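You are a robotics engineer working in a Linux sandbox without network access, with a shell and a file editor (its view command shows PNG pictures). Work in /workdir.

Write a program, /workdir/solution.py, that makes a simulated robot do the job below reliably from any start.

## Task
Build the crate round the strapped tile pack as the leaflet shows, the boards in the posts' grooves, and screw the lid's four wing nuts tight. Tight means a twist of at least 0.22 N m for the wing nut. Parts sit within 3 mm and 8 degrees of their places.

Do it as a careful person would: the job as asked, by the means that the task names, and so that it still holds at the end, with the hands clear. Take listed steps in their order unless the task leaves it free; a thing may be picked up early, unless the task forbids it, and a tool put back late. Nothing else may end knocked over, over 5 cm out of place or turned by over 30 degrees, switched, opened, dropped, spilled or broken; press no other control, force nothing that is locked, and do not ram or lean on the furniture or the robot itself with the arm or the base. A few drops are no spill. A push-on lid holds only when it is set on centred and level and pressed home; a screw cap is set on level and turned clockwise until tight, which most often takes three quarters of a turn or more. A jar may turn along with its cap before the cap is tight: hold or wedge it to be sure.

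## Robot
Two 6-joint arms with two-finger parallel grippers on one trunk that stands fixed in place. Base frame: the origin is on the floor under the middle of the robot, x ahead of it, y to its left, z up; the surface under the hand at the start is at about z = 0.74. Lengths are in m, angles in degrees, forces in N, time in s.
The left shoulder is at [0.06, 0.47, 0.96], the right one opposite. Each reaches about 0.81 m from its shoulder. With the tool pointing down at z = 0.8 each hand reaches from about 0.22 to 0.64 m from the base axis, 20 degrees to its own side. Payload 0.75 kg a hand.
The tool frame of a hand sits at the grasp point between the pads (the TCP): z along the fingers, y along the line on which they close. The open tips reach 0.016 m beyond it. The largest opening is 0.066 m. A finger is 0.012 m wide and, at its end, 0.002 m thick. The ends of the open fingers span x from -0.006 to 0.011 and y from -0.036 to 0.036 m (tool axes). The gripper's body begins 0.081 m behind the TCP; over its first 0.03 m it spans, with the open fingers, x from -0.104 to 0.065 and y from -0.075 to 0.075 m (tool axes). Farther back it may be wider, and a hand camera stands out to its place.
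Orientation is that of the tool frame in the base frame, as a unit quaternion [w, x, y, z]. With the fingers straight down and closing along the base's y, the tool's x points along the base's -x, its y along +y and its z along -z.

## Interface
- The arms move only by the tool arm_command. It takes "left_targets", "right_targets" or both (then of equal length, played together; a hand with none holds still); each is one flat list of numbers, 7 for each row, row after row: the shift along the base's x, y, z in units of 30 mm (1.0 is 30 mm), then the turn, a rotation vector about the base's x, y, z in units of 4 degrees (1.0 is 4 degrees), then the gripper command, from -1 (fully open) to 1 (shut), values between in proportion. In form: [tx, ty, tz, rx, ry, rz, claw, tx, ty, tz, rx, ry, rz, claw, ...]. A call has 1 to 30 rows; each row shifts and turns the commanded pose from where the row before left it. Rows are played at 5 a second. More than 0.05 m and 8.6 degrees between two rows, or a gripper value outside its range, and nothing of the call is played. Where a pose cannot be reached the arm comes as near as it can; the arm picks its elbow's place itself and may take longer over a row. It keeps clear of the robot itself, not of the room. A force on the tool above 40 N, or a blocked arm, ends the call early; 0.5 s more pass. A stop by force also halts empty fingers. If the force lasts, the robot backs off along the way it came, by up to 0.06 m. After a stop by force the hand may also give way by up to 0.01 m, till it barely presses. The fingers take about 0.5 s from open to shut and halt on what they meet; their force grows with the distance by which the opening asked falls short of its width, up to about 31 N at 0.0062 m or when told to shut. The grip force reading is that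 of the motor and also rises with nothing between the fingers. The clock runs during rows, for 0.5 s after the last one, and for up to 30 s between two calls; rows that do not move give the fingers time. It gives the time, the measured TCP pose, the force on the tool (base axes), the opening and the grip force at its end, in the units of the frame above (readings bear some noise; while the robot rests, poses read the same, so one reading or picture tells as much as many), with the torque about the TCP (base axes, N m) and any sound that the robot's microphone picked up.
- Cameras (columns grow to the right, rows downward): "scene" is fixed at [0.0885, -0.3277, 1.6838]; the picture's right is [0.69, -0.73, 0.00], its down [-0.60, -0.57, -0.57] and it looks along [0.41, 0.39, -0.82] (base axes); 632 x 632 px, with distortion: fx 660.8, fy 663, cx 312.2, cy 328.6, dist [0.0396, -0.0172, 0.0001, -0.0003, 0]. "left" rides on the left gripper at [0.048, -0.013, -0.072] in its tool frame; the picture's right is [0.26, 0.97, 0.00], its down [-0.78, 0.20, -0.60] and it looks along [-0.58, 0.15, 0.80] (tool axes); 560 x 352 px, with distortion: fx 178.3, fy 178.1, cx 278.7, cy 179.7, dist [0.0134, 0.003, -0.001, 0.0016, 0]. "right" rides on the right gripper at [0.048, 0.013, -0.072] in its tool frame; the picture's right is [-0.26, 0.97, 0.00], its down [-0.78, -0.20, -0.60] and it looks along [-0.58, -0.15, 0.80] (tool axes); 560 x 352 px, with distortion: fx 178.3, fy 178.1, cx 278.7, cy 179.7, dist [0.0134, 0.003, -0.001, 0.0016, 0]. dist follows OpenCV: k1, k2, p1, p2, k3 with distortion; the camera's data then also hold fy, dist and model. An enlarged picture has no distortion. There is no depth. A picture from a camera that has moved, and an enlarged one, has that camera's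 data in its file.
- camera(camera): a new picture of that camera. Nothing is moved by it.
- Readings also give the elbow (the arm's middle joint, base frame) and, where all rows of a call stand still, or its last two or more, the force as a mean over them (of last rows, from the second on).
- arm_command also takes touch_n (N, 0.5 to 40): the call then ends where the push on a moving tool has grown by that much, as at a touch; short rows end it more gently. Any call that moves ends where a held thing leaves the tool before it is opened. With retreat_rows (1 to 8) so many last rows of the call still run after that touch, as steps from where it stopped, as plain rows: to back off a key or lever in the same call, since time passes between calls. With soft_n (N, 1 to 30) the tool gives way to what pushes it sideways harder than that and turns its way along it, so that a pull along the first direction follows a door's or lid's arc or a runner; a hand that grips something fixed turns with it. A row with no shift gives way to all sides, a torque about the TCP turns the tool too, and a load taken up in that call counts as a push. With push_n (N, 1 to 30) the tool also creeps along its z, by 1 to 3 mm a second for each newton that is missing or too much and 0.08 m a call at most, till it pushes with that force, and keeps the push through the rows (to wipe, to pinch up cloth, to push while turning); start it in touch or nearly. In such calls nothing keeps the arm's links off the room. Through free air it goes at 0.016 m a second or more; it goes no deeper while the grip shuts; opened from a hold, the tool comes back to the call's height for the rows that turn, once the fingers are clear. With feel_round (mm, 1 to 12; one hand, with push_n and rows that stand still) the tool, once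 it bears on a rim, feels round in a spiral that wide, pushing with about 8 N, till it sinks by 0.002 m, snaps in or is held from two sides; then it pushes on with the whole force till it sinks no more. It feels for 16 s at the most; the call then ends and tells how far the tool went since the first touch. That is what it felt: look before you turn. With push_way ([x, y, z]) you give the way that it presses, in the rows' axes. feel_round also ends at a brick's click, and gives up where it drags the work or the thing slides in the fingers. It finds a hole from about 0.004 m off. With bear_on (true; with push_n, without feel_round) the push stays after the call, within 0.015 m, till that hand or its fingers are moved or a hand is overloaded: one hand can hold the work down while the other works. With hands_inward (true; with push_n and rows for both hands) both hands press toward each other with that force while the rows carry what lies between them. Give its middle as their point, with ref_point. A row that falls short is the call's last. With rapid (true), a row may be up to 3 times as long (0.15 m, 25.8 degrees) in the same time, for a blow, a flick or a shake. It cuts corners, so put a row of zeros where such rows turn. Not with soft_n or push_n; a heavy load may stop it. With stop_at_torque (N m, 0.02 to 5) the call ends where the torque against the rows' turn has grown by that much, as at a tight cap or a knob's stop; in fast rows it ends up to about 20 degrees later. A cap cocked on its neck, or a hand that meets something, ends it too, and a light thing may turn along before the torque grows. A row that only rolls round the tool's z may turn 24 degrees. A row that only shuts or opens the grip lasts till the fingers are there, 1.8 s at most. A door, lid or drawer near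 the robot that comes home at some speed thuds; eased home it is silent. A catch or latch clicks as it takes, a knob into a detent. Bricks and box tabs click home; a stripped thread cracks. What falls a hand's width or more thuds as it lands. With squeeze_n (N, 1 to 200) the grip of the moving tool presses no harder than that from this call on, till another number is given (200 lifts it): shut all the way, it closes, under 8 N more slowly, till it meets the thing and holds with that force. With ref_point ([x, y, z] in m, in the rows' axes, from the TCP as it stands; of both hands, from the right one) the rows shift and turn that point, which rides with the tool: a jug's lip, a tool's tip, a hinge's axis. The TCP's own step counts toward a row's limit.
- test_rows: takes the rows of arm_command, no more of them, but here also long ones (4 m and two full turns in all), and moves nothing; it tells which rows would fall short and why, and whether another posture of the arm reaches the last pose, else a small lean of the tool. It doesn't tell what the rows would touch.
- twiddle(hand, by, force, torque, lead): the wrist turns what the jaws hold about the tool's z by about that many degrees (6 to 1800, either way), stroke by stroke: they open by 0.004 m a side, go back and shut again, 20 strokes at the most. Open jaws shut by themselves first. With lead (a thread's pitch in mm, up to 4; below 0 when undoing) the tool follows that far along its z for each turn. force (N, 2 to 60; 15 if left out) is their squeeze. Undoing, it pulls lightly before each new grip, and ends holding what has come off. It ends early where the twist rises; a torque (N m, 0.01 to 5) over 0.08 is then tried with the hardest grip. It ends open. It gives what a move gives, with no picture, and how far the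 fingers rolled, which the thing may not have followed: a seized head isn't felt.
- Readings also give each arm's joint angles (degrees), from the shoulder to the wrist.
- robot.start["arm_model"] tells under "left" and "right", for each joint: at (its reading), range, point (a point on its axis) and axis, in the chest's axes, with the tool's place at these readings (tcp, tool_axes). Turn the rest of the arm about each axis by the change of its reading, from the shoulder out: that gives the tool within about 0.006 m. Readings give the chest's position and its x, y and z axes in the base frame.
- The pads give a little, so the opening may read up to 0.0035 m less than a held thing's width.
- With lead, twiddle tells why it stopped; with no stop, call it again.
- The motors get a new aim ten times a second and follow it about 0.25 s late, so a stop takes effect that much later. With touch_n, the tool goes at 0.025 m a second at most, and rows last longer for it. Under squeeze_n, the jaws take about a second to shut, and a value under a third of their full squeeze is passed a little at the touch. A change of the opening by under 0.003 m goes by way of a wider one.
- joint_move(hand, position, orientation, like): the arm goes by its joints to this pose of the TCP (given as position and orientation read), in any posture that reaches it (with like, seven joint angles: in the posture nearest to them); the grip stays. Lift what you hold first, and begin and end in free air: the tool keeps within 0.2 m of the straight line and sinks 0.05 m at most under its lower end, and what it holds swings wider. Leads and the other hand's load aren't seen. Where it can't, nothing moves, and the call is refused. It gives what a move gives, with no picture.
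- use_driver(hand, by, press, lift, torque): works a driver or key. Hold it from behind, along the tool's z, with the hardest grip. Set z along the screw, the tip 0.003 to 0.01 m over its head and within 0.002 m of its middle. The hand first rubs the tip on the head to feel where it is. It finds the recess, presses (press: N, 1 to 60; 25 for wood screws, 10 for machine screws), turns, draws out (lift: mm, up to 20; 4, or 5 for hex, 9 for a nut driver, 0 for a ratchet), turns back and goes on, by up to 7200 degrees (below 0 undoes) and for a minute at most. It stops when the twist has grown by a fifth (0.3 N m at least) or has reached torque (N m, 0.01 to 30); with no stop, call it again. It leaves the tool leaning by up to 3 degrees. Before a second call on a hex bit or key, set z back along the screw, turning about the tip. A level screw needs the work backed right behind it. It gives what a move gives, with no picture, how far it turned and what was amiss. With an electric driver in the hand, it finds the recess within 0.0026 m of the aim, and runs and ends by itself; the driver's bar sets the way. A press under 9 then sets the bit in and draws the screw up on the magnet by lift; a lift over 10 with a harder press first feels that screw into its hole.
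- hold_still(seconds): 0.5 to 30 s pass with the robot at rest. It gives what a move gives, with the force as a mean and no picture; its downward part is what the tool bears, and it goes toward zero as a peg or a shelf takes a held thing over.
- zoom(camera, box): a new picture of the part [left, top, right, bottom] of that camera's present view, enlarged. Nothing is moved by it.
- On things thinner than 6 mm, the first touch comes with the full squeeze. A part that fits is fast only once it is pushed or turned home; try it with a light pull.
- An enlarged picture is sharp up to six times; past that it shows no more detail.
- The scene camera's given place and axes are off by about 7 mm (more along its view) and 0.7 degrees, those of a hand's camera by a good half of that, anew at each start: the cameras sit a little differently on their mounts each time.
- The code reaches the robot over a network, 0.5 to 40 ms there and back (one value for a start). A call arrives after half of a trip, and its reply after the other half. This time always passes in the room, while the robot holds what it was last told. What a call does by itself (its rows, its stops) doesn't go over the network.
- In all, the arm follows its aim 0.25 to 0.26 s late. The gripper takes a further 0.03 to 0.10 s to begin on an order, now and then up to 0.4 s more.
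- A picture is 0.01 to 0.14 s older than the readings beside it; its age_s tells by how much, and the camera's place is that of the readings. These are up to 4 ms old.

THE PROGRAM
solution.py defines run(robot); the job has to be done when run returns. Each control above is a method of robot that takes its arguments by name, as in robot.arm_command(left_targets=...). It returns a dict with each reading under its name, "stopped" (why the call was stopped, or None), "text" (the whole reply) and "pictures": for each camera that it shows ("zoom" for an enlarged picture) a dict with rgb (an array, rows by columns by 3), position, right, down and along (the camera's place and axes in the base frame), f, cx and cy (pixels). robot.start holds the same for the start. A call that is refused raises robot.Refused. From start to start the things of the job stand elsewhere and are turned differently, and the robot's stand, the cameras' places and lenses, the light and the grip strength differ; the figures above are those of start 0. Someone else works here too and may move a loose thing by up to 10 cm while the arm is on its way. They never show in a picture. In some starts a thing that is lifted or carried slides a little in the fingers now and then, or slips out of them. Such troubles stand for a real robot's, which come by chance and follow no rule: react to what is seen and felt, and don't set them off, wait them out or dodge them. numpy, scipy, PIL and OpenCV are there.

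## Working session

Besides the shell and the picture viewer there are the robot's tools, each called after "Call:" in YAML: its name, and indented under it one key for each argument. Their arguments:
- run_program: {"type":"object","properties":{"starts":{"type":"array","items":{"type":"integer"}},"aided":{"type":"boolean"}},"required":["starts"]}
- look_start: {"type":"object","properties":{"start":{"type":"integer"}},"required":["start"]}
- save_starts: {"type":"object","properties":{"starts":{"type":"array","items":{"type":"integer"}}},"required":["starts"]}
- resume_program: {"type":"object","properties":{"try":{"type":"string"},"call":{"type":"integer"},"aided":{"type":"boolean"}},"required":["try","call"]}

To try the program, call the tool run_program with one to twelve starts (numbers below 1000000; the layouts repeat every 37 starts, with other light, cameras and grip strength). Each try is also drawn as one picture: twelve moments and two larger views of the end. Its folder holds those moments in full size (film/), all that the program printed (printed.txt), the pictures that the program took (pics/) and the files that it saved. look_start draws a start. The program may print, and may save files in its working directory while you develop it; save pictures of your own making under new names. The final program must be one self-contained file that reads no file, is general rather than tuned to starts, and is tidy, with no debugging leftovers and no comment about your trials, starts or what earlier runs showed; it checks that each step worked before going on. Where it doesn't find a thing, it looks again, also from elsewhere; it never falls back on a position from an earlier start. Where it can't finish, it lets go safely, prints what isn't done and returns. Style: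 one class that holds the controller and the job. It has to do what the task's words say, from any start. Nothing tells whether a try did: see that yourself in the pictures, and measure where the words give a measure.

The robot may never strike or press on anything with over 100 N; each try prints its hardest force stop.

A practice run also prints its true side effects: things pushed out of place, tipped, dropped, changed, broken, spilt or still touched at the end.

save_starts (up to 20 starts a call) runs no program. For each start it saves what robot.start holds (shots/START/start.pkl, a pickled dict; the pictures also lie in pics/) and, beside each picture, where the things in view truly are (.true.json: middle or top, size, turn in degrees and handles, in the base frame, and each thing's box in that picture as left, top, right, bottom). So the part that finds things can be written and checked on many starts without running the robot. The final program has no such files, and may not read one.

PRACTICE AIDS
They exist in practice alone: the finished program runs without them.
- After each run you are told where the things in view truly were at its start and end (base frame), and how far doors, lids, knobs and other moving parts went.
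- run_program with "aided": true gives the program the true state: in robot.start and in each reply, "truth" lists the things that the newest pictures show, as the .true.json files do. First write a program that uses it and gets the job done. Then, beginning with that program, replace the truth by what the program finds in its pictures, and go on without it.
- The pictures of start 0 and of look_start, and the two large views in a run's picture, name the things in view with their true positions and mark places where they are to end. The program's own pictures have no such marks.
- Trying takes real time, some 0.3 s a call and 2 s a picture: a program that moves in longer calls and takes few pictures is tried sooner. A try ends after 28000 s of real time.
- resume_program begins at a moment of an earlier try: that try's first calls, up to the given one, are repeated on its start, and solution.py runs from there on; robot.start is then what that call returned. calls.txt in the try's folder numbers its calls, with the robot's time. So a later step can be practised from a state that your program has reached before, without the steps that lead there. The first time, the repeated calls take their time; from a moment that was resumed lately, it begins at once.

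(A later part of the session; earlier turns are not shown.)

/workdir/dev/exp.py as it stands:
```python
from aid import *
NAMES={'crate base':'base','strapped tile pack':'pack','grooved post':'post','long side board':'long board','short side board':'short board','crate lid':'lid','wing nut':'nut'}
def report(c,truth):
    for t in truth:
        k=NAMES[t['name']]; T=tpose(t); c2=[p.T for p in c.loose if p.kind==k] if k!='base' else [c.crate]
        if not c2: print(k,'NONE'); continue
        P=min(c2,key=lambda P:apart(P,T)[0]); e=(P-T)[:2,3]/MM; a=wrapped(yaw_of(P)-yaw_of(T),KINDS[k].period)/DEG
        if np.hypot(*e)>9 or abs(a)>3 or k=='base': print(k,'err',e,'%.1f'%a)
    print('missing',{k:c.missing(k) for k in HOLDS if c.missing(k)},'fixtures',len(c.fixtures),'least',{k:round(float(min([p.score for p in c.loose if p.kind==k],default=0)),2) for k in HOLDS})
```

```bash
cd /workdir; cat src/c_vision.py
```

```text
# ---------------------------------------------------------------- fitting shapes to pictures

def make_view(picture, camera, screens=(), doubt=None):
    """An undistorted picture with its gradients, the camera's pose and its doubt, and the things that hide parts of it."""
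    lab = cv2.cvtColor(picture["rgb"].astype(np.float32) / 255, cv2.COLOR_RGB2Lab)
    gx, gy = gradients(lab)
    return Record(rgb=picture["rgb"], lab=lab, gx=gx, gy=gy, camera=camera, doubt=doubt, screens=list(screens),
                  focal=picture["f"], middle=np.array([picture["cx"], picture["cy"]]), size=np.array(lab.shape[1::-1]))


def gradients(lab):
    smooth = cv2.GaussianBlur(lab, (0, 0), 0.6)
    return cv2.Sobel(smooth, -1, 1, 0, scale=1 / 8), cv2.Sobel(smooth, -1, 0, 1, scale=1 / 8)


def pixels(view, points):
    """Pixels of points that are given in the camera's axes."""
    return view.middle + view.focal * points[..., :2] / np.maximum(points[..., 2:], 1e-3)


def blocked(points, eye, solids, shrink):
    """Which sight lines from the eye to the points pass through one of the boxes."""
    ray = points - eye
    ray[np.abs(ray) < 1e-9] = 1e-9
    t0 = (solids[None, :, :3] + shrink - eye) / ray[:, None]
    t1 = (solids[None, :, 3:] - shrink - eye) / ray[:, None]
    near, far = np.minimum(t0, t1).max(2), np.maximum(t0, t1).min(2)
    return ((near < far) & (near < 1) & (near > 0)).any(1)


def outline(shape, eye):
    """Edge points and directions of a shape, with the flanks of its cylinders as seen from the eye."""
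    points, tangents = [shape.points], [shape.tangents]
    for x, y, z0, z1, radius in shape.rods:
        way = eye[:2] - [x, y]
        flank = np.arccos(min(radius / np.hypot(*way), 1))
        heights = np.arange(z1 - MM, z0, -2.5 * MM)
        for a in np.arctan2(way[1], way[0]) + np.array([-flank, flank]):
            points.append(np.c_[np.tile([x + radius * np.cos(a), y + radius * np.sin(a)], (len(heights), 1)), heights])
            tangents.append(np.tile(UP, (len(heights), 1)))
    return np.vstack(points), np.vstack(tangents)


def seen_edges(view, shape, T, others=()):
    """The edge points of a shape at T that the view shows: their places, pixels and normals in the picture."""
    M = inverse(view.camera) @ T
    eye = inverse(M)[:3, 3]
    points, tangents = outline(shape, eye)
    local = apply(M, points)
    uv = pixels(view, local)
    along = pixels(view, local + tangents @ M[:3, :3].T * 1e-4) - uv
    length = np.linalg.norm(along, axis=1) + 1e-12
    keep = (local[:, 2] > 0.01) & (uv > 2).all(1) & (uv < view.size - 3).all(1)
    keep &= length * local[:, 2] > 0.15e-4 * view.focal
    keep[keep] = ~blocked(points[keep], eye, shape.solids, 0.15 * MM)
    for other in itertools.chain(view.screens, others):
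        N = inverse(other.T) @ T
        start, end = apply(N, eye), apply(N, shape.centre)
        share = np.clip((other.shape.centre - start) @ (end - start) / ((end - start) @ (end - start)), 0, 1)
        if np.linalg.norm(start + share * (end - start) - other.shape.centre) < other.shape.radius + shape.radius:
            keep[keep] = ~blocked(apply(N, points[keep]), start, other.shape.solids, 0.0)
    normals = np.c_[-along[:, 1], along[:, 0]] / length[:, None]
    return Record(points=points[keep], local=local[keep], uv=uv[keep], normals=normals[keep], R=M[:3, :3])


def edge_peaks(view, seen, reach):
    """Offsets and strengths of the picture's edges along the normals of the seen points."""
    steps = np.arange(-reach - 1, reach + 2)
    grid = (seen.uv[:, None] + seen.normals[:, None] * steps[None, :, None]).astype(np.float32)
    gx, gy = (cv2.remap(g, grid, None, cv2.INTER_LINEAR) for g in (view.gx, view.gy))
    nx, ny = seen.normals[:, 0, None, None], seen.normals[:, 1, None, None]
    across, along = np.linalg.norm(gx * nx + gy * ny, axis=2), np.linalg.norm(gy * nx - gx * ny, axis=2)
    before, here, after = across[:, :-2], across[:, 1:-1], across[:, 2:]
    peak = (here >= before) & (here > after)
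    offsets = steps[1:-1] + np.where(peak, 0.5 * (before - after) / np.minimum(before - 2 * here + after, -1e-6), 0)
    strength = np.maximum(here - 1.5 * along[:, 1:-1], 0) * peak
    return offsets, strength ** 2 / (strength ** 2 + 4)


def edge_matches(view, thing, others, reach):
    """The edges within reach of a thing's outline, and how the outline moves with the thing and with the camera."""
    seen = seen_edges(view, thing.shape, thing.T, others)
    if not len(seen.points):
        return None
    n, local = seen.normals, seen.local
    slope = np.c_[n, -(n * local[:, :2]).sum(1) / local[:, 2]] * view.focal / local[:, 2:]
    own, scale = slope @ seen.R, view.focal / np.median(local[:, 2])
    width = int(np.clip(np.ceil(reach * scale), 2, 40))
    offset, strength = edge_peaks(view, seen, width)
    return Record(by_thing=np.c_[own, np.cross(seen.points - thing.shape.centre, own)], offset=offset, strength=strength,
                  by_camera=-np.c_[slope, np.cross(local, slope)], width=width, blur=max(0.8, 0.25 * MM * scale))


def fit_things(views, things, reaches=(4, 2, 1, 0.6), others=()):
    """Moves things, and the cameras that are in doubt, until the things' edges lie on those of the views.

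    A thing's spread is how far it may lie from where it was: three shifts and three turns about its middle, in its own
    axes. Each fit has the pose, the share of its edge points that were found, their count and the information matrix.
    """
    fits = [Record(shape=thing.shape, T=thing.T) for thing in things]
    views = [Record(**vars(view)) for view in views]
    doubt = next((view.doubt for view in views if view.doubt is not None), np.ones(6))
    stiffness = 1 / np.concatenate([thing.spread for thing in things] + [doubt]) ** 2
    moved = np.zeros(len(stiffness))
    for reach in reaches:
        matches = []
        for view, (k, fit) in itertools.product(views, enumerate(fits)):
            match = edge_matches(view, fit, [*others, *fits[:k], *fits[k + 1:]], reach * MM)
            if match:
                match.thing, match.J = k, np.zeros((len(match.offset), len(moved)))
                match.J[:, 6 * k:6 * k + 6] = match.by_thing
                match.J[:, -6:] = match.by_camera * (view.doubt is not None)
                matches.append(match)
        x = np.zeros(len(moved))
        for narrowing in np.geomspace(0.6, 0.15, 6):
            information, pull = np.diag(stiffness), -stiffness * moved
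            for m in matches:
                sigma = max(0.5, m.width * narrowing)
                weight = m.strength * np.exp(-(m.offset - (m.J @ x)[:, None]) ** 2 / (2 * sigma ** 2))
                total = weight.sum(1)
                trust = total / (total + 0.3) / (4 * sigma ** 2)
                information += m.J.T @ (m.J * trust[:, None])
                pull += m.J.T @ (trust * (weight * m.offset).sum(1) / (total + 1e-9))
            x = np.linalg.solve(information, pull)
        moved += x
        for fit, step in zip(fits, x.reshape(-1, 6)):
            fit.T = fit.T @ pose(fit.shape.centre) @ small_pose(step) @ pose(-fit.shape.centre)
        for view in views:
            view.camera = view.camera @ small_pose(x[-6:] * (view.doubt is not None))
    for k, fit in enumerate(fits):
        found = [(m.strength * np.exp(-(m.offset - (m.J @ x)[:, None]) ** 2 / (2 * m.blur ** 2))).max(1)
                 for m in matches if m.thing == k]
        fit.count = sum(map(len, found))
        fit.score = sum(map(np.sum, found)) / max(fit.count, 1)
        fit.information, fit.views = information[6 * k:6 * k + 6, 6 * k:6 * k + 6], views
    return fits


def fit_shape(views, shape, T, spread, reaches=(4, 2, 1, 0.6), others=()):
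    return fit_things(views, [Record(shape=shape, T=T, spread=spread)], reaches, others)[0]


def spread_of(shift, height, tilt, yaw):
    """A spread from mm and degrees."""
    return np.array([shift * MM, shift * MM, height * MM, tilt * DEG, tilt * DEG, yaw * DEG])


def edge_layers(gx, gy, blur):
    """For eight directions, how much more edge there is near each pixel than round about."""
    layers, xx, xy, yy = [], (gx * gx).sum(2), (gx * gy).sum(2), (gy * gy).sum(2)
    for k in range(8):
        c, s = np.float32(np.cos(k * np.pi / 8)), np.float32(np.sin(k * np.pi / 8))
        across = np.clip(c * c * xx + 2 * c * s * xy + s * s * yy, 0, xx + yy)
        g = np.maximum(np.sqrt(across) - 1.5 * np.sqrt(xx + yy - across), 0)
        edge = cv2.GaussianBlur(cv2.dilate(g * g / (g * g + 9), np.ones((3, 3))), (0, 0), blur)
        layers.append(edge - 0.7 * cv2.blur(edge, (31, 31)))
    return np.array(layers)


def layer_of(normals):
    return np.round(np.arctan2(normals[:, 1], normals[:, 0]) / (np.pi / 8)).astype(int) % 8


def slid_poses(view, shape, T, radius, others=(), count=3):
    """The poses, turned about the camera by up to radius pixels, at which the shape lies best on the picture."""
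    seen = seen_edges(view, shape, T, others)
    if not len(seen.points):
        return []
    layers = np.pad(edge_layers(view.gx, view.gy, 2.0), ((0, 0), (radius, radius), (radius, radius)))
    votes = np.zeros((2 * radius + 1,) * 2, np.float32)
    for (u, v), k in zip(np.round(seen.uv).astype(int), layer_of(seen.normals)):
        votes += layers[k, v:v + 2 * radius + 1, u:u + 2 * radius + 1]
    rows, columns = np.nonzero(votes == cv2.dilate(votes, np.ones((9, 9))))
    start, poses = seen.uv.mean(0) - view.middle, []
    for i in np.argsort(-votes[rows, columns])[:count]:
        end = start + [columns[i] - radius, rows[i] - radius]
        turn = np.cross(unit(np.r_[start, view.focal]), unit(np.r_[end, view.focal]))
        poses.append(view.camera @ pose(R=rotation(turn)) @ inverse(view.camera) @ T)
    return poses


# ---------------------------------------------------------------- searching pictures for parts

def make_kind(shape, number, period, cell, least, colour=None, spots=(), foot=0.0):
    """A kind of part: how many there are, the turn after which it looks the same, and how it is recognised.

    cell is the grain of the search in mm, least the lowest score that counts, spots are places of the given colour.
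    """
    return Record(shape=shape, number=number, period=period * DEG, cell=cell * MM, least=least, colour=colour,
                  spots=np.array(spots, float).reshape(-1, 3) * MM, foot=foot * MM)


KINDS = {
    "base": make_kind(base_shape(), 1, 180, 2.5, 0.45, "wood", [(0, 50, 28), (0, -50, 28)]),
    "leaflet": make_kind(leaflet_shape(), 1, 60, 5, 0.35),
    "lid": make_kind(lid_shape(), 1, 180, 2.5, 0.45, "wood", [(60, 0, 8), (-60, 0, 8)]),
    "pack": make_kind(pack_shape(), 1, 180, 1.5, 0.4, "green", [(12, 0, 100), (-12, 0, 100)]),
    "post": make_kind(post_shape(), 4, 360, 1, 0.45, "wood", [(-9, -9, 104), (10, -10, 104), (-10, 10, 104)]),
    "long board": make_kind(board_shape(132), 4, 180, 1.3, 0.45, "wood", [(x, 0, 52) for x in (-58, -20, 20, 58)], 8),
    "short board": make_kind(board_shape(92), 4, 180, 1.3, 0.45, "wood", [(x, 0, 52) for x in (-38, 0, 38)], 8),
    "nut": make_kind(nut_shape(), 4, 180, 0.9, 0.3, "grey", [(0, 0, 8.5), (0, 6, 8.5), (0, -6, 8.5)]),
}
BASE, RACK, PLATE = KINDS["base"].shape, rack_shape(), plate_shape()


def colour_mask(lab, colour):
    richness = np.hypot(lab[..., 1], lab[..., 2]) / (lab[..., 0] + 16)
    if colour == "wood":
        return (richness > 0.24) & (lab[..., 2] > lab[..., 1])
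    return lab[..., 1] < -1 if colour == "green" else richness < 0.27


def top_edges(shape, cell):
    """The level edges that show from above, thinned out, as points and normals for each of the main heights."""
    p, boxes = shape.points[:, None], shape.solids
    under = ((p[..., :2] > boxes[:, :2] - 0.5 * MM) & (p[..., :2] < boxes[:, 3:5] + 0.5 * MM)).all(2)
    keep = (np.abs(shape.tangents[:, 2]) < 0.01) & ~(under & (boxes[:, 5] > p[..., 2] + 2 * MM)).any(1)
    points, normals = shape.points[keep], shape.tangents[keep] @ turn_z(np.pi / 2)
    levels = np.round(points[:, 2] / (2 * cell))
    heights, counts = np.unique(levels, return_counts=True)
    stride = int(np.ceil(len(points) / 90))
    return [(points[levels == z][::stride], normals[levels == z][::stride]) for z in heights[counts > 0.1 * len(points)]]


def from_above(view, image, height, low, cell, size):
    """What the picture shows of a level plane, on a grid whose columns and rows run along x and y."""
    M = inverse(view.camera)
    K = np.array([[view.focal, 0, view.middle[0]], [0, view.focal, view.middle[1]], [0, 0, 1]])
    H = K @ np.c_[M[:3, :2] * cell, apply(M, [*low, height])]
    return cv2.warpPerspective(image, H, size, flags=cv2.INTER_LINEAR | cv2.WARP_INVERSE_MAP)


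def likely_poses(view, kind, area, taken=(), count=8):
    """The places and turns on the table, within an area (low and high corner), where the view looks most like the kind."""
    shape, cell, z = kind.shape, kind.cell, TABLE + kind.foot
    rays = np.c_[(box_corners((0, 0), view.size) - view.middle) / view.focal, np.ones(4)] @ view.camera[:3, :3].T
    spots = view.camera[:2, 3] + rays[:, :2] * (view.camera[2, 3] - z) / np.maximum(-rays[:, 2:], 0.05)
    low, high = np.maximum(area[0], spots.min(0) - 0.05), np.minimum(area[1], spots.max(0) + 0.05)
    if (high - low).min() < 4 * cell:
        return []
    border = int(np.hypot(*np.maximum(shape.high, -shape.low)[:2]) / cell) + 2
    columns, rows = ((high - low) / cell).astype(int).tolist()
    grid = (low - border * cell, cell, (columns + 2 * border, rows + 2 * border))
    shrink = cell * view.focal / np.linalg.norm(view.camera[:3, 3] - [*(low + high) / 2, z])
    lab = cv2.GaussianBlur(view.lab, (0, 0), max(0.3, 0.4 * shrink))

    def shifted(image, points):
        return [image[..., v:v + rows:2, u:u + columns:2] for u, v in np.round(points[:, :2] / cell).astype(int) + border]

    templates = []
    for points, normals in top_edges(shape, cell):
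        inside = cv2.erode(from_above(view, np.ones(lab.shape[:2], np.uint8), z + points[0, 2], *grid), np.ones((7, 7)))
        gx, gy = (g * inside[..., None] for g in gradients(from_above(view, lab, z + points[0, 2], *grid)))
        templates.append((points, normals, edge_layers(gx, gy, 1.0)))
    free = np.ones(grid[2][::-1], np.uint8)
    if kind.colour:
        painted = colour_mask(from_above(view, lab, z + kind.spots[0, 2], *grid), kind.colour)
        free = cv2.dilate(painted.astype(np.uint8), np.ones((3, 3)))
    for thing in taken:
        footprint = (apply(thing.T, thing.shape.corners)[:, :2] - grid[0]) / cell
        cv2.fillConvexPoly(free, cv2.convexHull(footprint.astype(np.int32)), 0)
    yaws = np.linspace(-0.5, 0.5, int(kind.period * border / 2.5), endpoint=False) * kind.period
    best, best_yaw = np.zeros((2, (rows + 1) // 2, (columns + 1) // 2), np.float32)
    for yaw in yaws:
        R, votes = turn_z(yaw).T, np.zeros_like(best)
        for points, normals, layers in templates:
            for piece, k in zip(shifted(layers, points @ R), layer_of(normals @ R)):
                votes += piece[k]
        for piece in shifted(free, kind.spots @ R):
            votes *= piece
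        best_yaw[votes > best] = yaw
        best = np.maximum(best, votes)
    floor = max(0.4 * best.max(), 0.1 * sum(len(points) for points, _, _ in templates))
    v, u = np.nonzero((best == cv2.dilate(best, np.ones((7, 7)))) & (best > floor))
    return [raised(on_table(*(low + 2 * cell * np.array([u[i], v[i]])), best_yaw[v[i], u[i]]), kind.foot)
            for i in np.argsort(-best[v, u])[:count]]


def overlapping(a, b):
    """Whether the middle or an end of one thing lies over the footprint of the other."""
    for one, other in ((a, b), (b, a)):
        probes = one.shape.centre + np.outer([-0.3, 0, 0.3], [one.shape.high[0] - one.shape.low[0], 0, 0])
        p = apply(inverse(other.T) @ one.T, probes)[:, :2]
        if ((p > other.shape.low[:2] - 4 * MM) & (p < other.shape.high[:2] + 4 * MM)).all(1).any():
            return True
    return False


def find_parts(views, kind, number, area, known=(), slack=1.0):
    """The best fits, up to that many, of a kind of part in the views, apart from the known things.

    slack widens the heights and tilts allowed, for cameras whose poses are less sure.
    """
    spread, grain = spread_of(8, 1.5 * slack, 0.4 * slack, 8), kind.cell / MM
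    fits = []
    for view in views:
        for T in likely_poses(view, kind, area, known, 2 * number + 2):
            fit = fit_shape([view], kind.shape, T, spread, (3 * grain * slack, 3 * grain, 2 * grain, grain, 0.6), known)
            if len(views) > 1 and fit.score > 0.7 * kind.least:
                fit = fit_shape(views, kind.shape, fit.T, spread, (2 * grain, grain, 0.6), known)
            if fit.score > 0.7 * kind.least and fit.count > 0.15 * len(kind.shape.points):
                fits.append(fit)
    chosen = []
    for fit in sorted(fits, key=lambda fit: -fit.score * fit.count / (fit.count + 0.1 * len(kind.shape.points))):
        if len(chosen) < number and not any(overlapping(fit, other) for other in [*known, *chosen]):
            chosen.append(fit)
    checked = [fit_shape(views, kind.shape, fit.T, spread, (grain, 0.6), [*known, *chosen[:k], *chosen[k + 1:]])
               for k, fit in enumerate(chosen)]
    return [fit for fit in checked if fit.score > kind.least]
```

```bash
cd /workdir; cat src/d_room.py src/e_control.py
```

```text
# ---------------------------------------------------------------- room to move, holds and seats

MAP_CORNER, MAP_SIZE = np.array([0.0, -0.9]), (1100, 1800)
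TIGHT, ROOMY, WIDE = (2, 1.5), (4, 2), (16, 18)
HAND_BALLS = np.array([(0, -30, -20), (0, 30, -20), (0, -50, -85), (0, 50, -85), (40, 0, -85), (-85, 0, -118),
                       (-10, 0, -130), (-10, 0, -190)]) * MM
PAD = np.array([2, 0, 8]) * MM
RELEASE = 7 * MM
CAMERA_DOUBT = spread_of(2, 2, 0.4, 0.4)


def height_map(things, margins):
    """The height of what stands on each square millimetre of the table, grown sideways and upward by the margins."""
    heights, pieces = np.full(MAP_SIZE, TABLE, np.float32), []
    for thing in things:
        pieces += [(apply(thing.T, box_corners(box[:3], box[3:])), margins[0]) for box in thing.shape.solids]
        pieces += [(apply(thing.T, [(x, y, z1)] * 2), margins[0] + r / MM) for x, y, _, z1, r in thing.shape.rods]
    for corners, margin in sorted(pieces, key=lambda piece: piece[0][:, 2].max()):
        hull = cv2.convexHull(np.round((corners[:, :2] - MAP_CORNER) / MM).astype(np.int32)[:, ::-1].copy())
        cv2.fillConvexPoly(heights, hull, float(corners[:, 2].max()))
        cv2.polylines(heights, [hull], True, float(corners[:, 2].max()), int(2 * margin))
    return heights + margins[1] * MM


def rise_to_clear(heights, points):
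    """How far the points have to rise to be above the map; less than zero where they are."""
    cells = np.clip(np.round((points[:, :2] - MAP_CORNER) / MM).astype(int), 0, np.array(MAP_SIZE) - 1)
    return float((heights[cells[:, 0], cells[:, 1]] - points[:, 2]).max())


def arm_points(stand, q, gap, load=None):
    """Points on the gripper, on the underside of the forearm, and on a load that is given in the tool's axes."""
    T, elbow, wrist, axes = arm_chain(stand, q)
    forearm = np.linspace(wrist, elbow, 12)[:, None] + np.outer([-0.03, 0, 0.03], axes[1]) - 0.04 * UP
    points = gripper_shape(round(gap / MM)).points
    return np.vstack([apply(T, points if load is None else np.vstack([points, load])), forearm.reshape(-1, 3)])


def arm_balls(stand, q):
    """Middles of balls, 4 cm in radius, that cover an arm from the elbow on."""
    T, elbow, wrist, _ = arm_chain(stand, q)
    return np.vstack([apply(T, HAND_BALLS), np.linspace(wrist, elbow, 6)])


def room_between(balls, others):
    return np.linalg.norm(balls[:, None] - others, axis=2).min() - 0.08


def make_holds(places, headings, width, opening, steepest=60):
    """Ways to hold a part: the tool's pose in the part's axes, leaning about the line on which the fingers close."""
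    return [Record(G=pointing(np.array(place) * MM, heading * DEG, tilt * DEG) @ pose(-PAD), width=width * MM,
                   opening=opening * MM, tilt=tilt, cost=abs(tilt) / 30 + (tilt / 45) ** 2 + abs(place[0]) / 25 + 0.3 * (tilt < 0))
            for place in places for heading in headings for tilt in range(-steepest, steepest + 1, 10)]


HOLDS = {
    "pack": make_holds([(0, 0, 82)], (0, 180), 23.5, 42),
    "post": make_holds([(0, 0, 87)], (0, 90, 180, 270), 30, 46),
    "long board": make_holds([(x, 0, 41) for x in (-40, -20, 0, 20, 40)], (0, 180), 8, 24),
    "short board": make_holds([(x, 0, 41) for x in (-24, -12, 0, 12, 24)], (0, 180), 8, 24),
    "lid": make_holds([(0, 0, 22)], (0, 180), 21.6, 40),
    "nut": make_holds([(0, 0, 13)], (90, 270), 38, 52),
}


FEET = {name: np.array(points) * MM for name, points in {
    "pack": [(-49, 0, 0), (49, 0, 0)], "post": [(0, 0, 0)], "long board": [(-64, 0, 0), (64, 0, 0)],
    "short board": [(-44, 0, 0), (44, 0, 0)], "lid": [(-75, -55, 0), (75, -55, 0), (75, 55, 0), (-75, 55, 0)], "nut": [(0, 0, 0)]}.items()}


def centred(grip, hold):
    """A part's pose in the tool's axes, once the closing fingers have squared it up between them."""
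    normal = grip[:3, :3] @ hold.G[:3, 1]
    squared = pose(PAD) @ pose(R=rotation(np.cross(normal, [0, 1, 0]))) @ pose(-PAD) @ grip
    return pose([0, -apply(squared, hold.G[:3, 3])[1], 0]) @ squared


def make_seat(kind, place, yaws, mouth, hover=18, fall=0):
    """A part's place in the crate: its poses, the height at which it begins to be guided, and how far it may slide alone."""
    return Record(kind=kind, poses=[pose(np.array(place) * MM, turn_z(yaw * DEG)) for yaw in yaws],
                  mouth=mouth * MM, hover=hover * MM, fall=fall * MM)


CORNERS = [(-75, -55), (75, -55), (75, 55), (-75, 55)]
STEPS = [
    ("the tile pack", [make_seat("pack", (0, 0, 28), (0, 180), 44)]),
    ("the posts", [make_seat("post", (*corner, 28), [90 * k], 151) for k, corner in enumerate(CORNERS)]),
    *((name, [make_seat("short board", (x, 0, z), (90, 270), 132, 30, 55) for x in (-75, 75)]
       + [make_seat("long board", (0, y, z), (0, 180), 132, 30, 55) for y in (-55, 55)])
      for name, z in (("the lower boards", 28), ("the upper boards", 80))),
    ("the lid", [make_seat("lid", (0, 0, 132), (0, 180), 151)]),
    ("the wing nuts", [make_seat("nut", (*corner, 140), range(0, 360, 15), 151) for corner in CORNERS]),
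]


# ---------------------------------------------------------------- the controller and the job

class CrateBuilder:
    """Controls the two arms and builds the crate. Poses are true ones in the base frame, unless named as read.

    A step that goes wrong raises RuntimeError; the job then looks again and takes the step anew.
    """

    def __init__(self, robot):
        self.robot = robot
        self.arms = []
        for hand in HANDS:
            read = reading_pose(robot.start, hand)
            mount = inverse(read) @ picture_pose(robot.start["pictures"][hand])
            self.arms.append(Record(hand=hand, side=np.sign(SHOULDER[hand][1]), stand=pose(SHOULDER[hand]),
                                    offsets=np.zeros(6), stated_mount=mount, mount=mount, aim=read, aim_known=False,
                                    trim=np.zeros(6), claw=-1.0, held=None, grip=None, hold=None))
        self.arms[0].other, self.arms[1].other = self.arms[::-1]
        self.lenses = robot.start["pictures"]
        self.sightings = []
        self.crate = None
        self.seated = []
        self.loose = []
        self.fixtures = [Record(shape=PLATE, T=pose())]
        self.note(robot.start)

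    # ------------------------------------------------------------ readings and plain motion

    def note(self, reply):
        """Takes in the readings of a reply."""
        for arm in self.arms:
            arm.read = reading_joints(reply, arm.hand)
            arm.gap = reply[arm.hand + "_finger_gap"]
        return reply

    @staticmethod
    def joints(arm):
        return arm.read + arm.offsets

    def tool(self, arm):
        return tool_at(arm.stand, self.joints(arm))

    def send(self, moves, **options):
        """Plays lists of aims, in read poses, for one or both arms, and returns why the robot stopped, if it did."""
        arms = [arm for arm, _ in moves]
        last, steps = [arm.aim for arm in arms], []
        for k in range(max(len(aims) for _, aims in moves)):
            goals = [aims[min(k, len(aims) - 1)] for _, aims in moves]
            distance, angle = np.max([apart(a, b) for a, b in zip(last, goals)], axis=0)
            parts = int(max(distance / 0.049, angle / (8.4 * DEG))) + 1
            steps += [[between(a, b, (i + 1) / parts) for a, b in zip(last, goals)] for i in range(parts)]
            last = goals
        for first in range(0, len(steps), 30):
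            targets = {arm.hand + "_targets": [] for arm in arms}
            for step in steps[first:first + 30]:
                for arm, T in zip(arms, step):
                    turn = rotation_vector(T[:3, :3] @ arm.aim[:3, :3].T)
                    targets[arm.hand + "_targets"] += np.r_[(T - arm.aim)[:3, 3] / 0.03, turn / (4 * DEG), arm.claw].tolist()
                    arm.aim = T
            stopped = self.note(self.robot.arm_command(**targets, **options))["stopped"]
            if stopped:
                self.trace("stopped", stopped)
                for arm in arms:
                    arm.aim, arm.aim_known = self.aim_for(arm, self.joints(arm), 0), False
                return stopped
        return None

    @staticmethod
    def aim_for(arm, q, ways):
        """The aim that brings the joints to q when each comes there the given way."""
        sag, play = sag_and_play(q)
        return tool_at(pose(SHOULDER[arm.hand]), q - arm.offsets + arm.trim + sag + ways * play)

    def renew_aim(self, arm):
        """Sets the robot's aim outright, in free air, so that it is known again."""
        aim = self.aim_for(arm, self.joints(arm), 0)
        turn = rotation_vector(aim[:3, :3])
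        half = np.linalg.norm(turn) / 2
        self.note(self.robot.joint_move(hand=arm.hand, position=aim[:3, 3].tolist(),
                                        orientation=np.r_[np.cos(half), unit(turn) * np.sin(half)].tolist(),
                                        like=np.insert(arm.read * JOINT_SIGNS[arm.hand] / DEG, 2, 0).tolist()))
        arm.aim, arm.aim_known = aim, True

    def follow(self, *paths, learn=0.5, **options):
        """Moves arms along paths of joint angles, with the aim led ahead against friction."""
        moves = []
        for arm, path in paths:
            path = np.vstack([self.joints(arm), path])
            steps = np.diff(path, axis=0)
            ways = np.sign(steps) * (np.abs(steps).sum(0) > 0.05 * DEG)
            for k in range(1, len(ways)):
                ways[k] = np.where(ways[k] == 0, ways[k - 1], ways[k])
            moves.append((arm, [self.aim_for(arm, q, way) for q, way in zip(path, np.vstack([ways[:1], ways]))]))
        stopped = self.send(moves, **options)
        for arm, path in paths:
            if not stopped and arm.aim_known:
                arm.trim += learn * np.clip(path[-1] - self.joints(arm), -2 * DEG, 2 * DEG)
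        return stopped

    def straight_path(self, arm, goal, step=0.025, start=None):
        start = self.tool(arm) if start is None else start
        distance, angle = apart(start, goal)
        count = int(np.ceil(max(distance / step, angle / (6.5 * DEG), 1e-3)))
        return [joints_for(arm.stand, between(start, goal, (k + 1) / count)) for k in range(count)]

    @staticmethod
    def joint_path(arm, start, goal, step):
        poses = [tool_at(arm.stand, q) for q in np.linspace(start, goal, 9)]
        distance, angle = np.max([apart(a, b) for a, b in zip(poses, poses[1:])], axis=0) * 8
        return list(np.linspace(start, goal, int(np.ceil(max(distance, angle * 0.32) / step)) + 1)[1:])

    def slide(self, arm, goal, step=0.004, learn=0.0):
        """Moves the tool straight to a near goal; returns how far above it the tool has stayed."""
        self.follow((arm, self.straight_path(arm, goal, step)), learn=learn)
        return (self.tool(arm) - goal)[2, 3]

    def come_over(self, arm, goal, points=((0, 0, 0),), tolerance=0.6 * MM, tries=10):
        """Comes down on the goal in free air, again and again, until the tool's points are on their plumb lines.

        Each time every joint first backs off through its play, so that it answers to a small correction.
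        """
        distance, angle = apart(self.tool(arm), goal)
        if distance > 0.015 or angle > 2 * DEG:
            self.slide(arm, raised(goal, 0.009), 0.012, 0.8)
        for attempt in range(tries):
            stop = raised(goal, 0.003 * (attempt == 0 and distance > 0.008))
            q = joints_for(arm.stand, stop)
            way = q - joints_for(arm.stand, raised(stop, 0.005))
            ways = np.where(np.abs(way) > 0.02 * DEG, np.sign(way), 1)
            way = ways * np.maximum(np.abs(way), 0.12 * DEG)
            cycle = ((1, -1), (1.6, -1.1), (1.6, -1.1), (1.6, 0.8), (0.8, 1), (0, 1))
            if self.send([(arm, [self.aim_for(arm, q - back * way, lead * ways) for back, lead in cycle])]):
                raise RuntimeError("the %s arm met something" % arm.hand)
            arm.trim += np.clip(q - self.joints(arm), -2 * DEG, 2 * DEG) * max(0.35, 1 / (1 + attempt))
            errors, allowed = apply(goal, points) - apply(self.tool(arm), points), tolerance * (1 + attempt / tries)
            self.trace("over", errors, pose_change(inverse(goal) @ self.tool(arm))[3:])
            if np.hypot(*errors.T[:2]).max() < allowed and np.abs(errors[:, 2]).max() < 1.5 * MM + allowed:
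                return

    def set_gap(self, arm, gap, **options):
        arm.claw = float(np.clip(1 - 2 * gap / 0.066, -1, 1))
        return self.send([(arm, [arm.aim])], **options)

    # ------------------------------------------------------------ moving among the things on the table

    def things(self, *left_out):
        """All that is known to stand on the table, but for the given things and those in a hand."""
        built = [Record(shape=part.shape, T=self.crate @ part.seat) for part in self.seated]
        base = [] if self.crate is None else [Record(shape=BASE, T=self.crate)]
        gone = [*left_out, *(arm.held for arm in self.arms)]
        return base + built + self.fixtures + [part for part in self.loose if not any(part is other for other in gone)]

    @staticmethod
    def reach(arm, T):
        q = joints_for(arm.stand, T)
        return q if within_reach(q) else None

    @staticmethod
    def load_points(arm):
        return None if arm.held is None else apply(arm.grip, arm.held.shape.points)

    def lifted(self, arm, q, height):
        """Joint angles that have the tool that much higher: straight up while that is in reach, then by the shoulder."""
        T = tool_at(arm.stand, q)
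        for straight in np.linspace(height, 0, 7):
            higher = self.reach(arm, raised(T, straight)) if straight else q.copy()
            if higher is not None:
                higher[1] -= (height - straight) / max(np.hypot(*(T - arm.stand)[:2, 3]), 0.2)
                return higher

    def rise(self, arm):
        """Goes straight up until the hand and its load are well above all that stands near."""
        points = arm_points(arm.stand, self.joints(arm), arm.gap, self.load_points(arm))
        height = rise_to_clear(height_map(self.things(), WIDE), points)
        if height > 0:
            self.follow((arm, [self.lifted(arm, self.joints(arm), h) for h in np.linspace(0, height + 0.004, int(height / 0.012) + 3)[1:]]),
                        learn=0)

    def route(self, arm, end, heights):
        """Joint angles by way of which the arm gets past the other arm and over the things, and down to the end; or None."""
        start, load = self.joints(arm), self.load_points(arm)
        others = arm_balls(arm.other.stand, self.joints(arm.other))
        ends = [(q, arm_points(arm.stand, q, arm.gap, load)) for q in (start, end)]
        for level in (0, *np.arange(0.85, 1.1, 0.03)):
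            rises = [max(0, level - points[:, 2].min(), rise_to_clear(heights, points)) for _, points in ends]
            high = [self.lifted(arm, q, rise) for (q, _), rise in zip(ends, rises)]
            across = self.joint_path(arm, *high, 0.014)
            if (all(rise_to_clear(heights, arm_points(arm.stand, q, arm.gap, load)) < 4 * MM for q in across)
                    and all(room_between(arm_balls(arm.stand, q), others) > 0.01 for q in [*across, end])):
                return [start, *high, *(self.lifted(arm, end, h) for h in np.arange(rises[1] - 0.04, 0.01, -0.04)), end]
        return None

    def travel(self, arm, goal):
        """Takes the tool to a goal in free air."""
        self.rise(arm)
        if not arm.aim_known:
            self.renew_aim(arm)
        end, heights = joints_for(arm.stand, goal), height_map(self.things(), WIDE)
        corners = self.route(arm, end, heights)
        if corners is None and not self.parked(arm.other):
            self.park(arm.other)
            corners = self.route(arm, end, heights)
        if corners is None:
            raise RuntimeError("no free way for the %s arm" % arm.hand)
        step = 0.04 if arm.held is None else 0.028
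        legs = [self.joint_path(arm, a, b, step) for a, b in zip(corners, corners[1:])]
        path = [q for leg in legs if leg for q in leg + leg[-1:]]
        if path and self.follow((arm, path)):
            raise RuntimeError("the %s arm was stopped on its way" % arm.hand)

    @staticmethod
    def parking_pose(arm):
        return pointing([0.3, 0.5 * arm.side, 1.08], 7 * DEG * arm.side, 0)

    def parked(self, arm):
        return apart(self.tool(arm), self.parking_pose(arm))[0] < 0.05

    def park(self, arm):
        if not self.parked(arm):
            self.travel(arm, self.parking_pose(arm))
```

```bash
cd /workdir; cat src/f_look.py; cat dev/devc.py
```

```text
    # ------------------------------------------------------------ cameras and calibration

    def camera(self, arm):
        return self.tool(arm) @ arm.mount

    def screens(self):
        """The grippers, which hide parts of every picture."""
        return [Record(shape=gripper_shape(round(arm.gap / MM)), T=self.tool(arm)) for arm in self.arms]

    def snap(self, arm, points, margin=0.01, most=4.0, doubt=None):
        """A picture that covers the points, enlarged up to so many times, from an arm's camera or else the scene camera."""
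        name = arm.hand if arm else "scene"
        lens = self.lenses[name]
        camera = self.camera(arm) if arm else picture_pose(lens)
        size, local = np.array(lens["rgb"].shape[1::-1]), apply(inverse(camera), points)
        depth = np.maximum(local[:, 2:], 0.02)
        low = np.clip(((local[:, :2] - margin) / depth).min(0) * lens["f"] + [lens["cx"], lens["cy"]], 0, size)
        high = np.clip(((local[:, :2] + margin) / depth).max(0) * lens["f"] + [lens["cx"], lens["cy"]], 0, size)
        half = size * np.clip(((high - low) / size).max(), 1 / most, 1) / 2
        middle = np.clip((low + high) / 2, half, size - half)
        box = [int(v) for v in np.round(np.r_[middle - half, middle + half])]
        return make_view(self.robot.zoom(camera=name, box=box)["pictures"]["zoom"], camera, self.screens(), doubt)

    @staticmethod
    def viewpoint(arm, eye, target, roll=0.0, off_axis=12 * DEG):
        """Tool pose that has the camera at the eye and the target in the part of its picture above the fingers."""
        way = unit(np.asarray(target, float) - eye)
        outward = np.asarray(eye)[:2] - arm.stand[:2, 3]
        level = turn_z(np.arctan2(outward[1], outward[0]) + np.pi / 2)[:, 0]
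        side = unit(level - way * (level @ way))
        R = np.array([np.cross(side, way), side, way]).T @ turn_z(roll) @ turn_y(off_axis)
        return pose(eye - R @ arm.mount[:3, 3], R)

    def look_down(self, arm, place, radius, height=0.38, swing=0.0):
        """A picture of a round patch of the table, from as nearly above it as the arm reaches, or from one side."""
        target = np.r_[place[:2], TABLE + 0.03]
        outward = unit((target - arm.stand[:3, 3]) * [1, 1, 0])
        for back in np.arange(0, 0.6, 0.02):
            eye = target + UP * height - back * outward + swing * np.cross(UP, outward)
            goal = self.viewpoint(arm, eye, target, off_axis=9 * DEG)
            q = self.reach(arm, goal)
            if q is not None and q[2] > 42 * DEG and abs(goal[1, 3]) < 0.56:
                self.travel(arm, goal)
                return self.snap(arm, target + radius * np.array([turn_z(k * np.pi / 4)[0] for k in range(8)]), 0)
        return None

    def scan_for_base(self):
        """Finds the base roughly, with the scene camera or else with those of the hands."""
        area, kind = np.array([[0.2, -0.35], [0.8, 0.35]]), KINDS["base"]
        fits = find_parts([self.snap(None, box_corners((0.17, -0.3, TABLE), (0.75, 0.3, 0.8)))], kind, 1, area, slack=3)
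        for x, y, arm in itertools.product((0.48, 0.36, 0.6), (0.04, -0.08, 0.16), self.arms):
            if not fits:
                fits = find_parts([self.look_down(arm, (x, y), 0.24, 0.42)], kind, 1, area, slack=6)
        if not fits:
            raise RuntimeError("the crate's base is not to be seen")
        self.crate = on_table(*fits[0].T[:2, 3], yaw_of(fits[0].T))

    def sight_base(self, arm, margin):
        """Finds the base in a picture of the hand's camera and keeps the sighting for the calibration."""
        view = self.snap(arm, apply(self.crate, BASE.corners), margin, 6)
        radius = int(view.focal * 1.5 * margin / np.linalg.norm((view.camera - self.crate)[:3, 3])) + 5
        fits = [fit_shape([view], BASE, T, spread_of(20, 20, 6, 6), (9, 5, 2.5, 1.2, 0.6))
                for T in slid_poses(view, BASE, self.crate, radius)]
        best = max(fits, key=lambda fit: fit.score, default=None)
        self.trace("sight", view, best)
        if best is None or best.score < 0.48 or best.count < 300:
            return False
        doubt = np.linalg.inv(best.information) * 4 + np.diag(spread_of(0.2, 0.2, 0.04, 0.04)) ** 2
        self.sightings.append(Record(arm=arm, read=arm.read, M=inverse(view.camera) @ best.T,
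                                     weight=np.linalg.cholesky(np.linalg.inv(doubt)).T))
        return True

    def calibrate(self):
        """Fits each arm's joint offsets, camera mount and stand, and the base's place, to the sightings of the base.

        Returns how far each sighting is from agreeing, in its own standard deviations.
        """
        middle = pose(BASE.centre)
        own_spread = np.r_[np.full(6, 2.5 * DEG), spread_of(3, 6, 0.35, 0.35), spread_of(3, 2, 0.35, 0.01)]
        spread = np.r_[own_spread, own_spread, 0.05, 0.05, 0.2]

        def settings(x, arm):
            own = x[:18] if arm is self.arms[0] else x[18:36]
            return own[:6], arm.stated_mount @ small_pose(own[6:12]), pose(SHOULDER[arm.hand]) @ small_pose(own[12:])

        def base_at(x):
            return self.crate @ pose([*x[36:38], 0], turn_z(x[38]))

        def misfit(x):
            errors, T = [], base_at(x) @ middle
            for sighting in self.sightings:
                offsets, mount, stand = settings(x, sighting.arm)
                seen = tool_at(stand, sighting.read + offsets) @ mount @ sighting.M @ middle
                errors.append(sighting.weight @ pose_change(inverse(seen) @ T))
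            return np.array(errors)

        x = np.zeros(len(spread))
        for round_ in range(6):
            errors = misfit(x)
            trust = 1 / np.sqrt(1 + (errors ** 2).sum(1, keepdims=True) / 30) if round_ > 1 else 1
            J = np.array([((misfit(x + step) - errors) * trust).ravel() for step in np.eye(len(x)) * 1e-6]).T / 1e-6
            x -= np.linalg.solve(J.T @ J + np.diag(spread ** -2), J.T @ (errors * trust).ravel() + x / spread ** 2)
        errors = np.linalg.norm(misfit(x), axis=1)
        for arm in self.arms:
            arm.offsets, arm.mount, arm.stand = settings(x, arm)
        self.crate = base_at(x)
        return errors

    def learn_arms(self):
        """Looks at the base from many postures of each arm, to learn where its camera and fingers truly are."""
        postures = [(0, 0.36, 1.17, 0), (-22, 0.3, 1.22, 35), (-20, 0.45, 1.1, 75), (0, 0.24, 1.08, 30), (22, 0.32, 1.2, -20),
                    (18, 0.44, 1.09, -70), (0, 0.41, 1.21, -45), (0, 0.46, 1.08, 5), (-28, 0.38, 1.08, -15), (26, 0.38, 1.07, 40)]
        self.sightings = []
        for arm in self.arms:
            found = 0
            for swing, radius, height, roll in postures:
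                way = self.crate[:2, 3] - arm.stand[:2, 3]
                eye = np.r_[arm.stand[:2, 3] + radius * turn_z(arm.side * swing * DEG)[:2, :2] @ unit(way), height]
                goal = self.viewpoint(arm, eye, self.crate[:3, 3] + 0.05 * UP, arm.side * roll * DEG, 18 * DEG)
                if self.reach(arm, goal) is not None:
                    self.travel(arm, goal)
                    if self.sight_base(arm, 0.05 if found < 2 else 0.02):
                        found += 1
                        errors = self.calibrate()
            self.park(arm)
            self.trace("calibrated", arm, found, errors)
            if found < 5 or np.sort(errors)[-2] > 8:
                raise RuntimeError("the %s arm's sightings of the base do not agree" % arm.hand)

    # ------------------------------------------------------------ finding the parts

    def missing(self, name):
        return KINDS[name].number - sum(part.kind == name for part in self.loose + self.seated)

    def take_stock(self, views, area=WORK_AREA):
        """Adds the parts that are missing and that the views show."""
        for name in HOLDS:
            if self.missing(name):
                for fit in find_parts(views, KINDS[name], self.missing(name), area, self.things()):
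                    self.loose.append(Record(kind=name, shape=fit.shape, T=levelled(fit.T, KINDS[name].foot), score=fit.score))
                    if KINDS[name].foot:
                        self.fixtures.append(Record(shape=RACK, T=levelled(fit.T)))

    def survey(self):
        """Looks the table over until all parts are found."""
        leaflet = find_parts([self.snap(None, box_corners((0.55, -0.35, TABLE), (1.0, 0.45, 1.0)))], KINDS["leaflet"], 1,
                             np.array([[0.45, -0.4], [1.0, 0.45]]), slack=3)
        self.fixtures += [Record(shape=fit.shape, T=levelled(fit.T)) for fit in leaflet]
        views = []
        for arm in self.arms:
            for x, y in ((0.3, 0.06), (0.5, 0.06), (0.68, 0.18), (0.58, 0.28), (0.41, 0.25), (0.3, 0.44), (0.5, 0.5), (0.7, 0.46)):
                views.append(self.look_down(arm, (x, y * arm.side), 0.15))
            self.park(arm)
        self.trace("survey", views)
        self.take_stock(views)

    def trace(self, *what):
        pass
from exp import *
import os,sys
class Counting:
    def __init__(s,robot,n=0): s._r=robot; s.n=n; s.start=robot.start; s.Refused=robot.Refused; s.time=robot.start['time']; s.last=robot.start
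    def __getattr__(s,k):
        f=getattr(s._r,k)
        def g(*a,**kw):
            s.n+=1; r=f(*a,**kw); s.time=r.get('time',s.time); s.last=r; return r
        return g
def dump(c):
    os.makedirs('ck',exist_ok=True)
    pickle.dump({k:v for k,v in vars(c).items() if k not in('robot','log')},open('ck/%d.pkl'%c.robot.n,'wb'))
def load(cls,robot,path):
    c=cls.__new__(cls); vars(c).update(pickle.load(open(path,'rb'))); c.robot=Counting(robot,int(os.path.basename(path)[:-4]))
    for p in c.loose+c.seated: p.shape=KINDS[p.kind].shape
    return c
def f1(x): return np.array2string(np.asarray(x,float),precision=1,suppress_small=True,separator=' ').replace('\n','')
def pc(A,B):
    x=pose_change(inverse(A)@B); return f1(x[:3]/MM)+f1(x[3:]/DEG)
class Dev(CrateBuilder):
    pics=True; keep=False
    def say(c,*a,loud=False):
        open('log.txt','a').write(' '.join(map(str,['%d %.0fs'%(c.robot.n,c.robot.time),*a]))+'\n')
        if loud: print('%d %.0fs'%(c.robot.n,c.robot.time),*a,flush=True)
    def shot(c,tag,ims,n=2):
        if c.pics:
            os.makedirs('dbg',exist_ok=True); save('dbg/%04d_%s.jpg'%(c.robot.n,tag),ims,n)
    def trace(c,tag,*a):
        if tag=='calibrated': c.say(a[0].hand,a[1],'err max %.1f'%a[2].max())
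        elif tag=='survey': pickle.dump([slim(v) for v in a[0] if v],open('survey%d.pkl'%c.robot.n,'wb'))
        elif tag=='over': c.say('  over',f1(a[0]/MM),f1(a[1]/DEG))
        elif tag=='refit':
            v,part,fit,others=a; c.say('refit',part.kind,pc(part.T,fit.T),'%.2f/%d'%(fit.score,fit.count)); c.shot(tag,[draw(v,fit.shape,fit.T,others=others)],1)
        elif tag=='grip':
            v,arm,fit=a; c.say('grip',arm.hand,pc(c.load(arm).T,fit.T),'%.2f/%d'%(fit.score,fit.count)); c.shot(tag,[draw(v,fit.shape,fit.T)],1)
        elif tag=='measure':
            fits,things,others,views,arm=a
            if c.keep: os.makedirs('ms',exist_ok=True); pickle.dump(dict(things=things,others=others,views=[slim(v) for v in views],tool=c.tool(arm),hold=arm.hold),open('ms/%d.pkl'%c.robot.n,'wb'))
            c.say('measure',' | '.join(pc(t.T,f.T)+' %.2f/%d'%(f.score,f.count) for f,t in zip(fits,things)),'cam',pc(c.camera(c.arms[0]) if apart(c.camera(c.arms[0]),fits[0].views[-1].camera)[0]<0.05 else c.camera(c.arms[1]),fits[0].views[-1].camera))
            ims=[]
            if c.pics:
                for v in fits[0].views:
                    im=v.rgb.copy()
                    for k,f in enumerate(fits): draw(v,f.shape,f.T,im,[(0,255,255),(0,255,0),(255,0,255),(255,0,255)][min(k,3)],others=[*others,*fits[:k],*fits[k+1:]])
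                    ims.append(im)
            c.shot(tag,ims)
        elif tag=='seated': c.say('seated',pc(a[1],a[0].T),'%.2f'%a[0].score)
        elif tag in('align','grasp','shut','down'): c.say(tag,f1(np.asarray(a[0])/MM))
        elif tag=='sight': pass
        else: c.say(tag,*a)
def begin(robot,cls=Dev):
    if robot.start['time']>0: return load(cls,robot,open('/workdir/dev/resume.txt').read().strip())
    return cls(Counting(robot))
```

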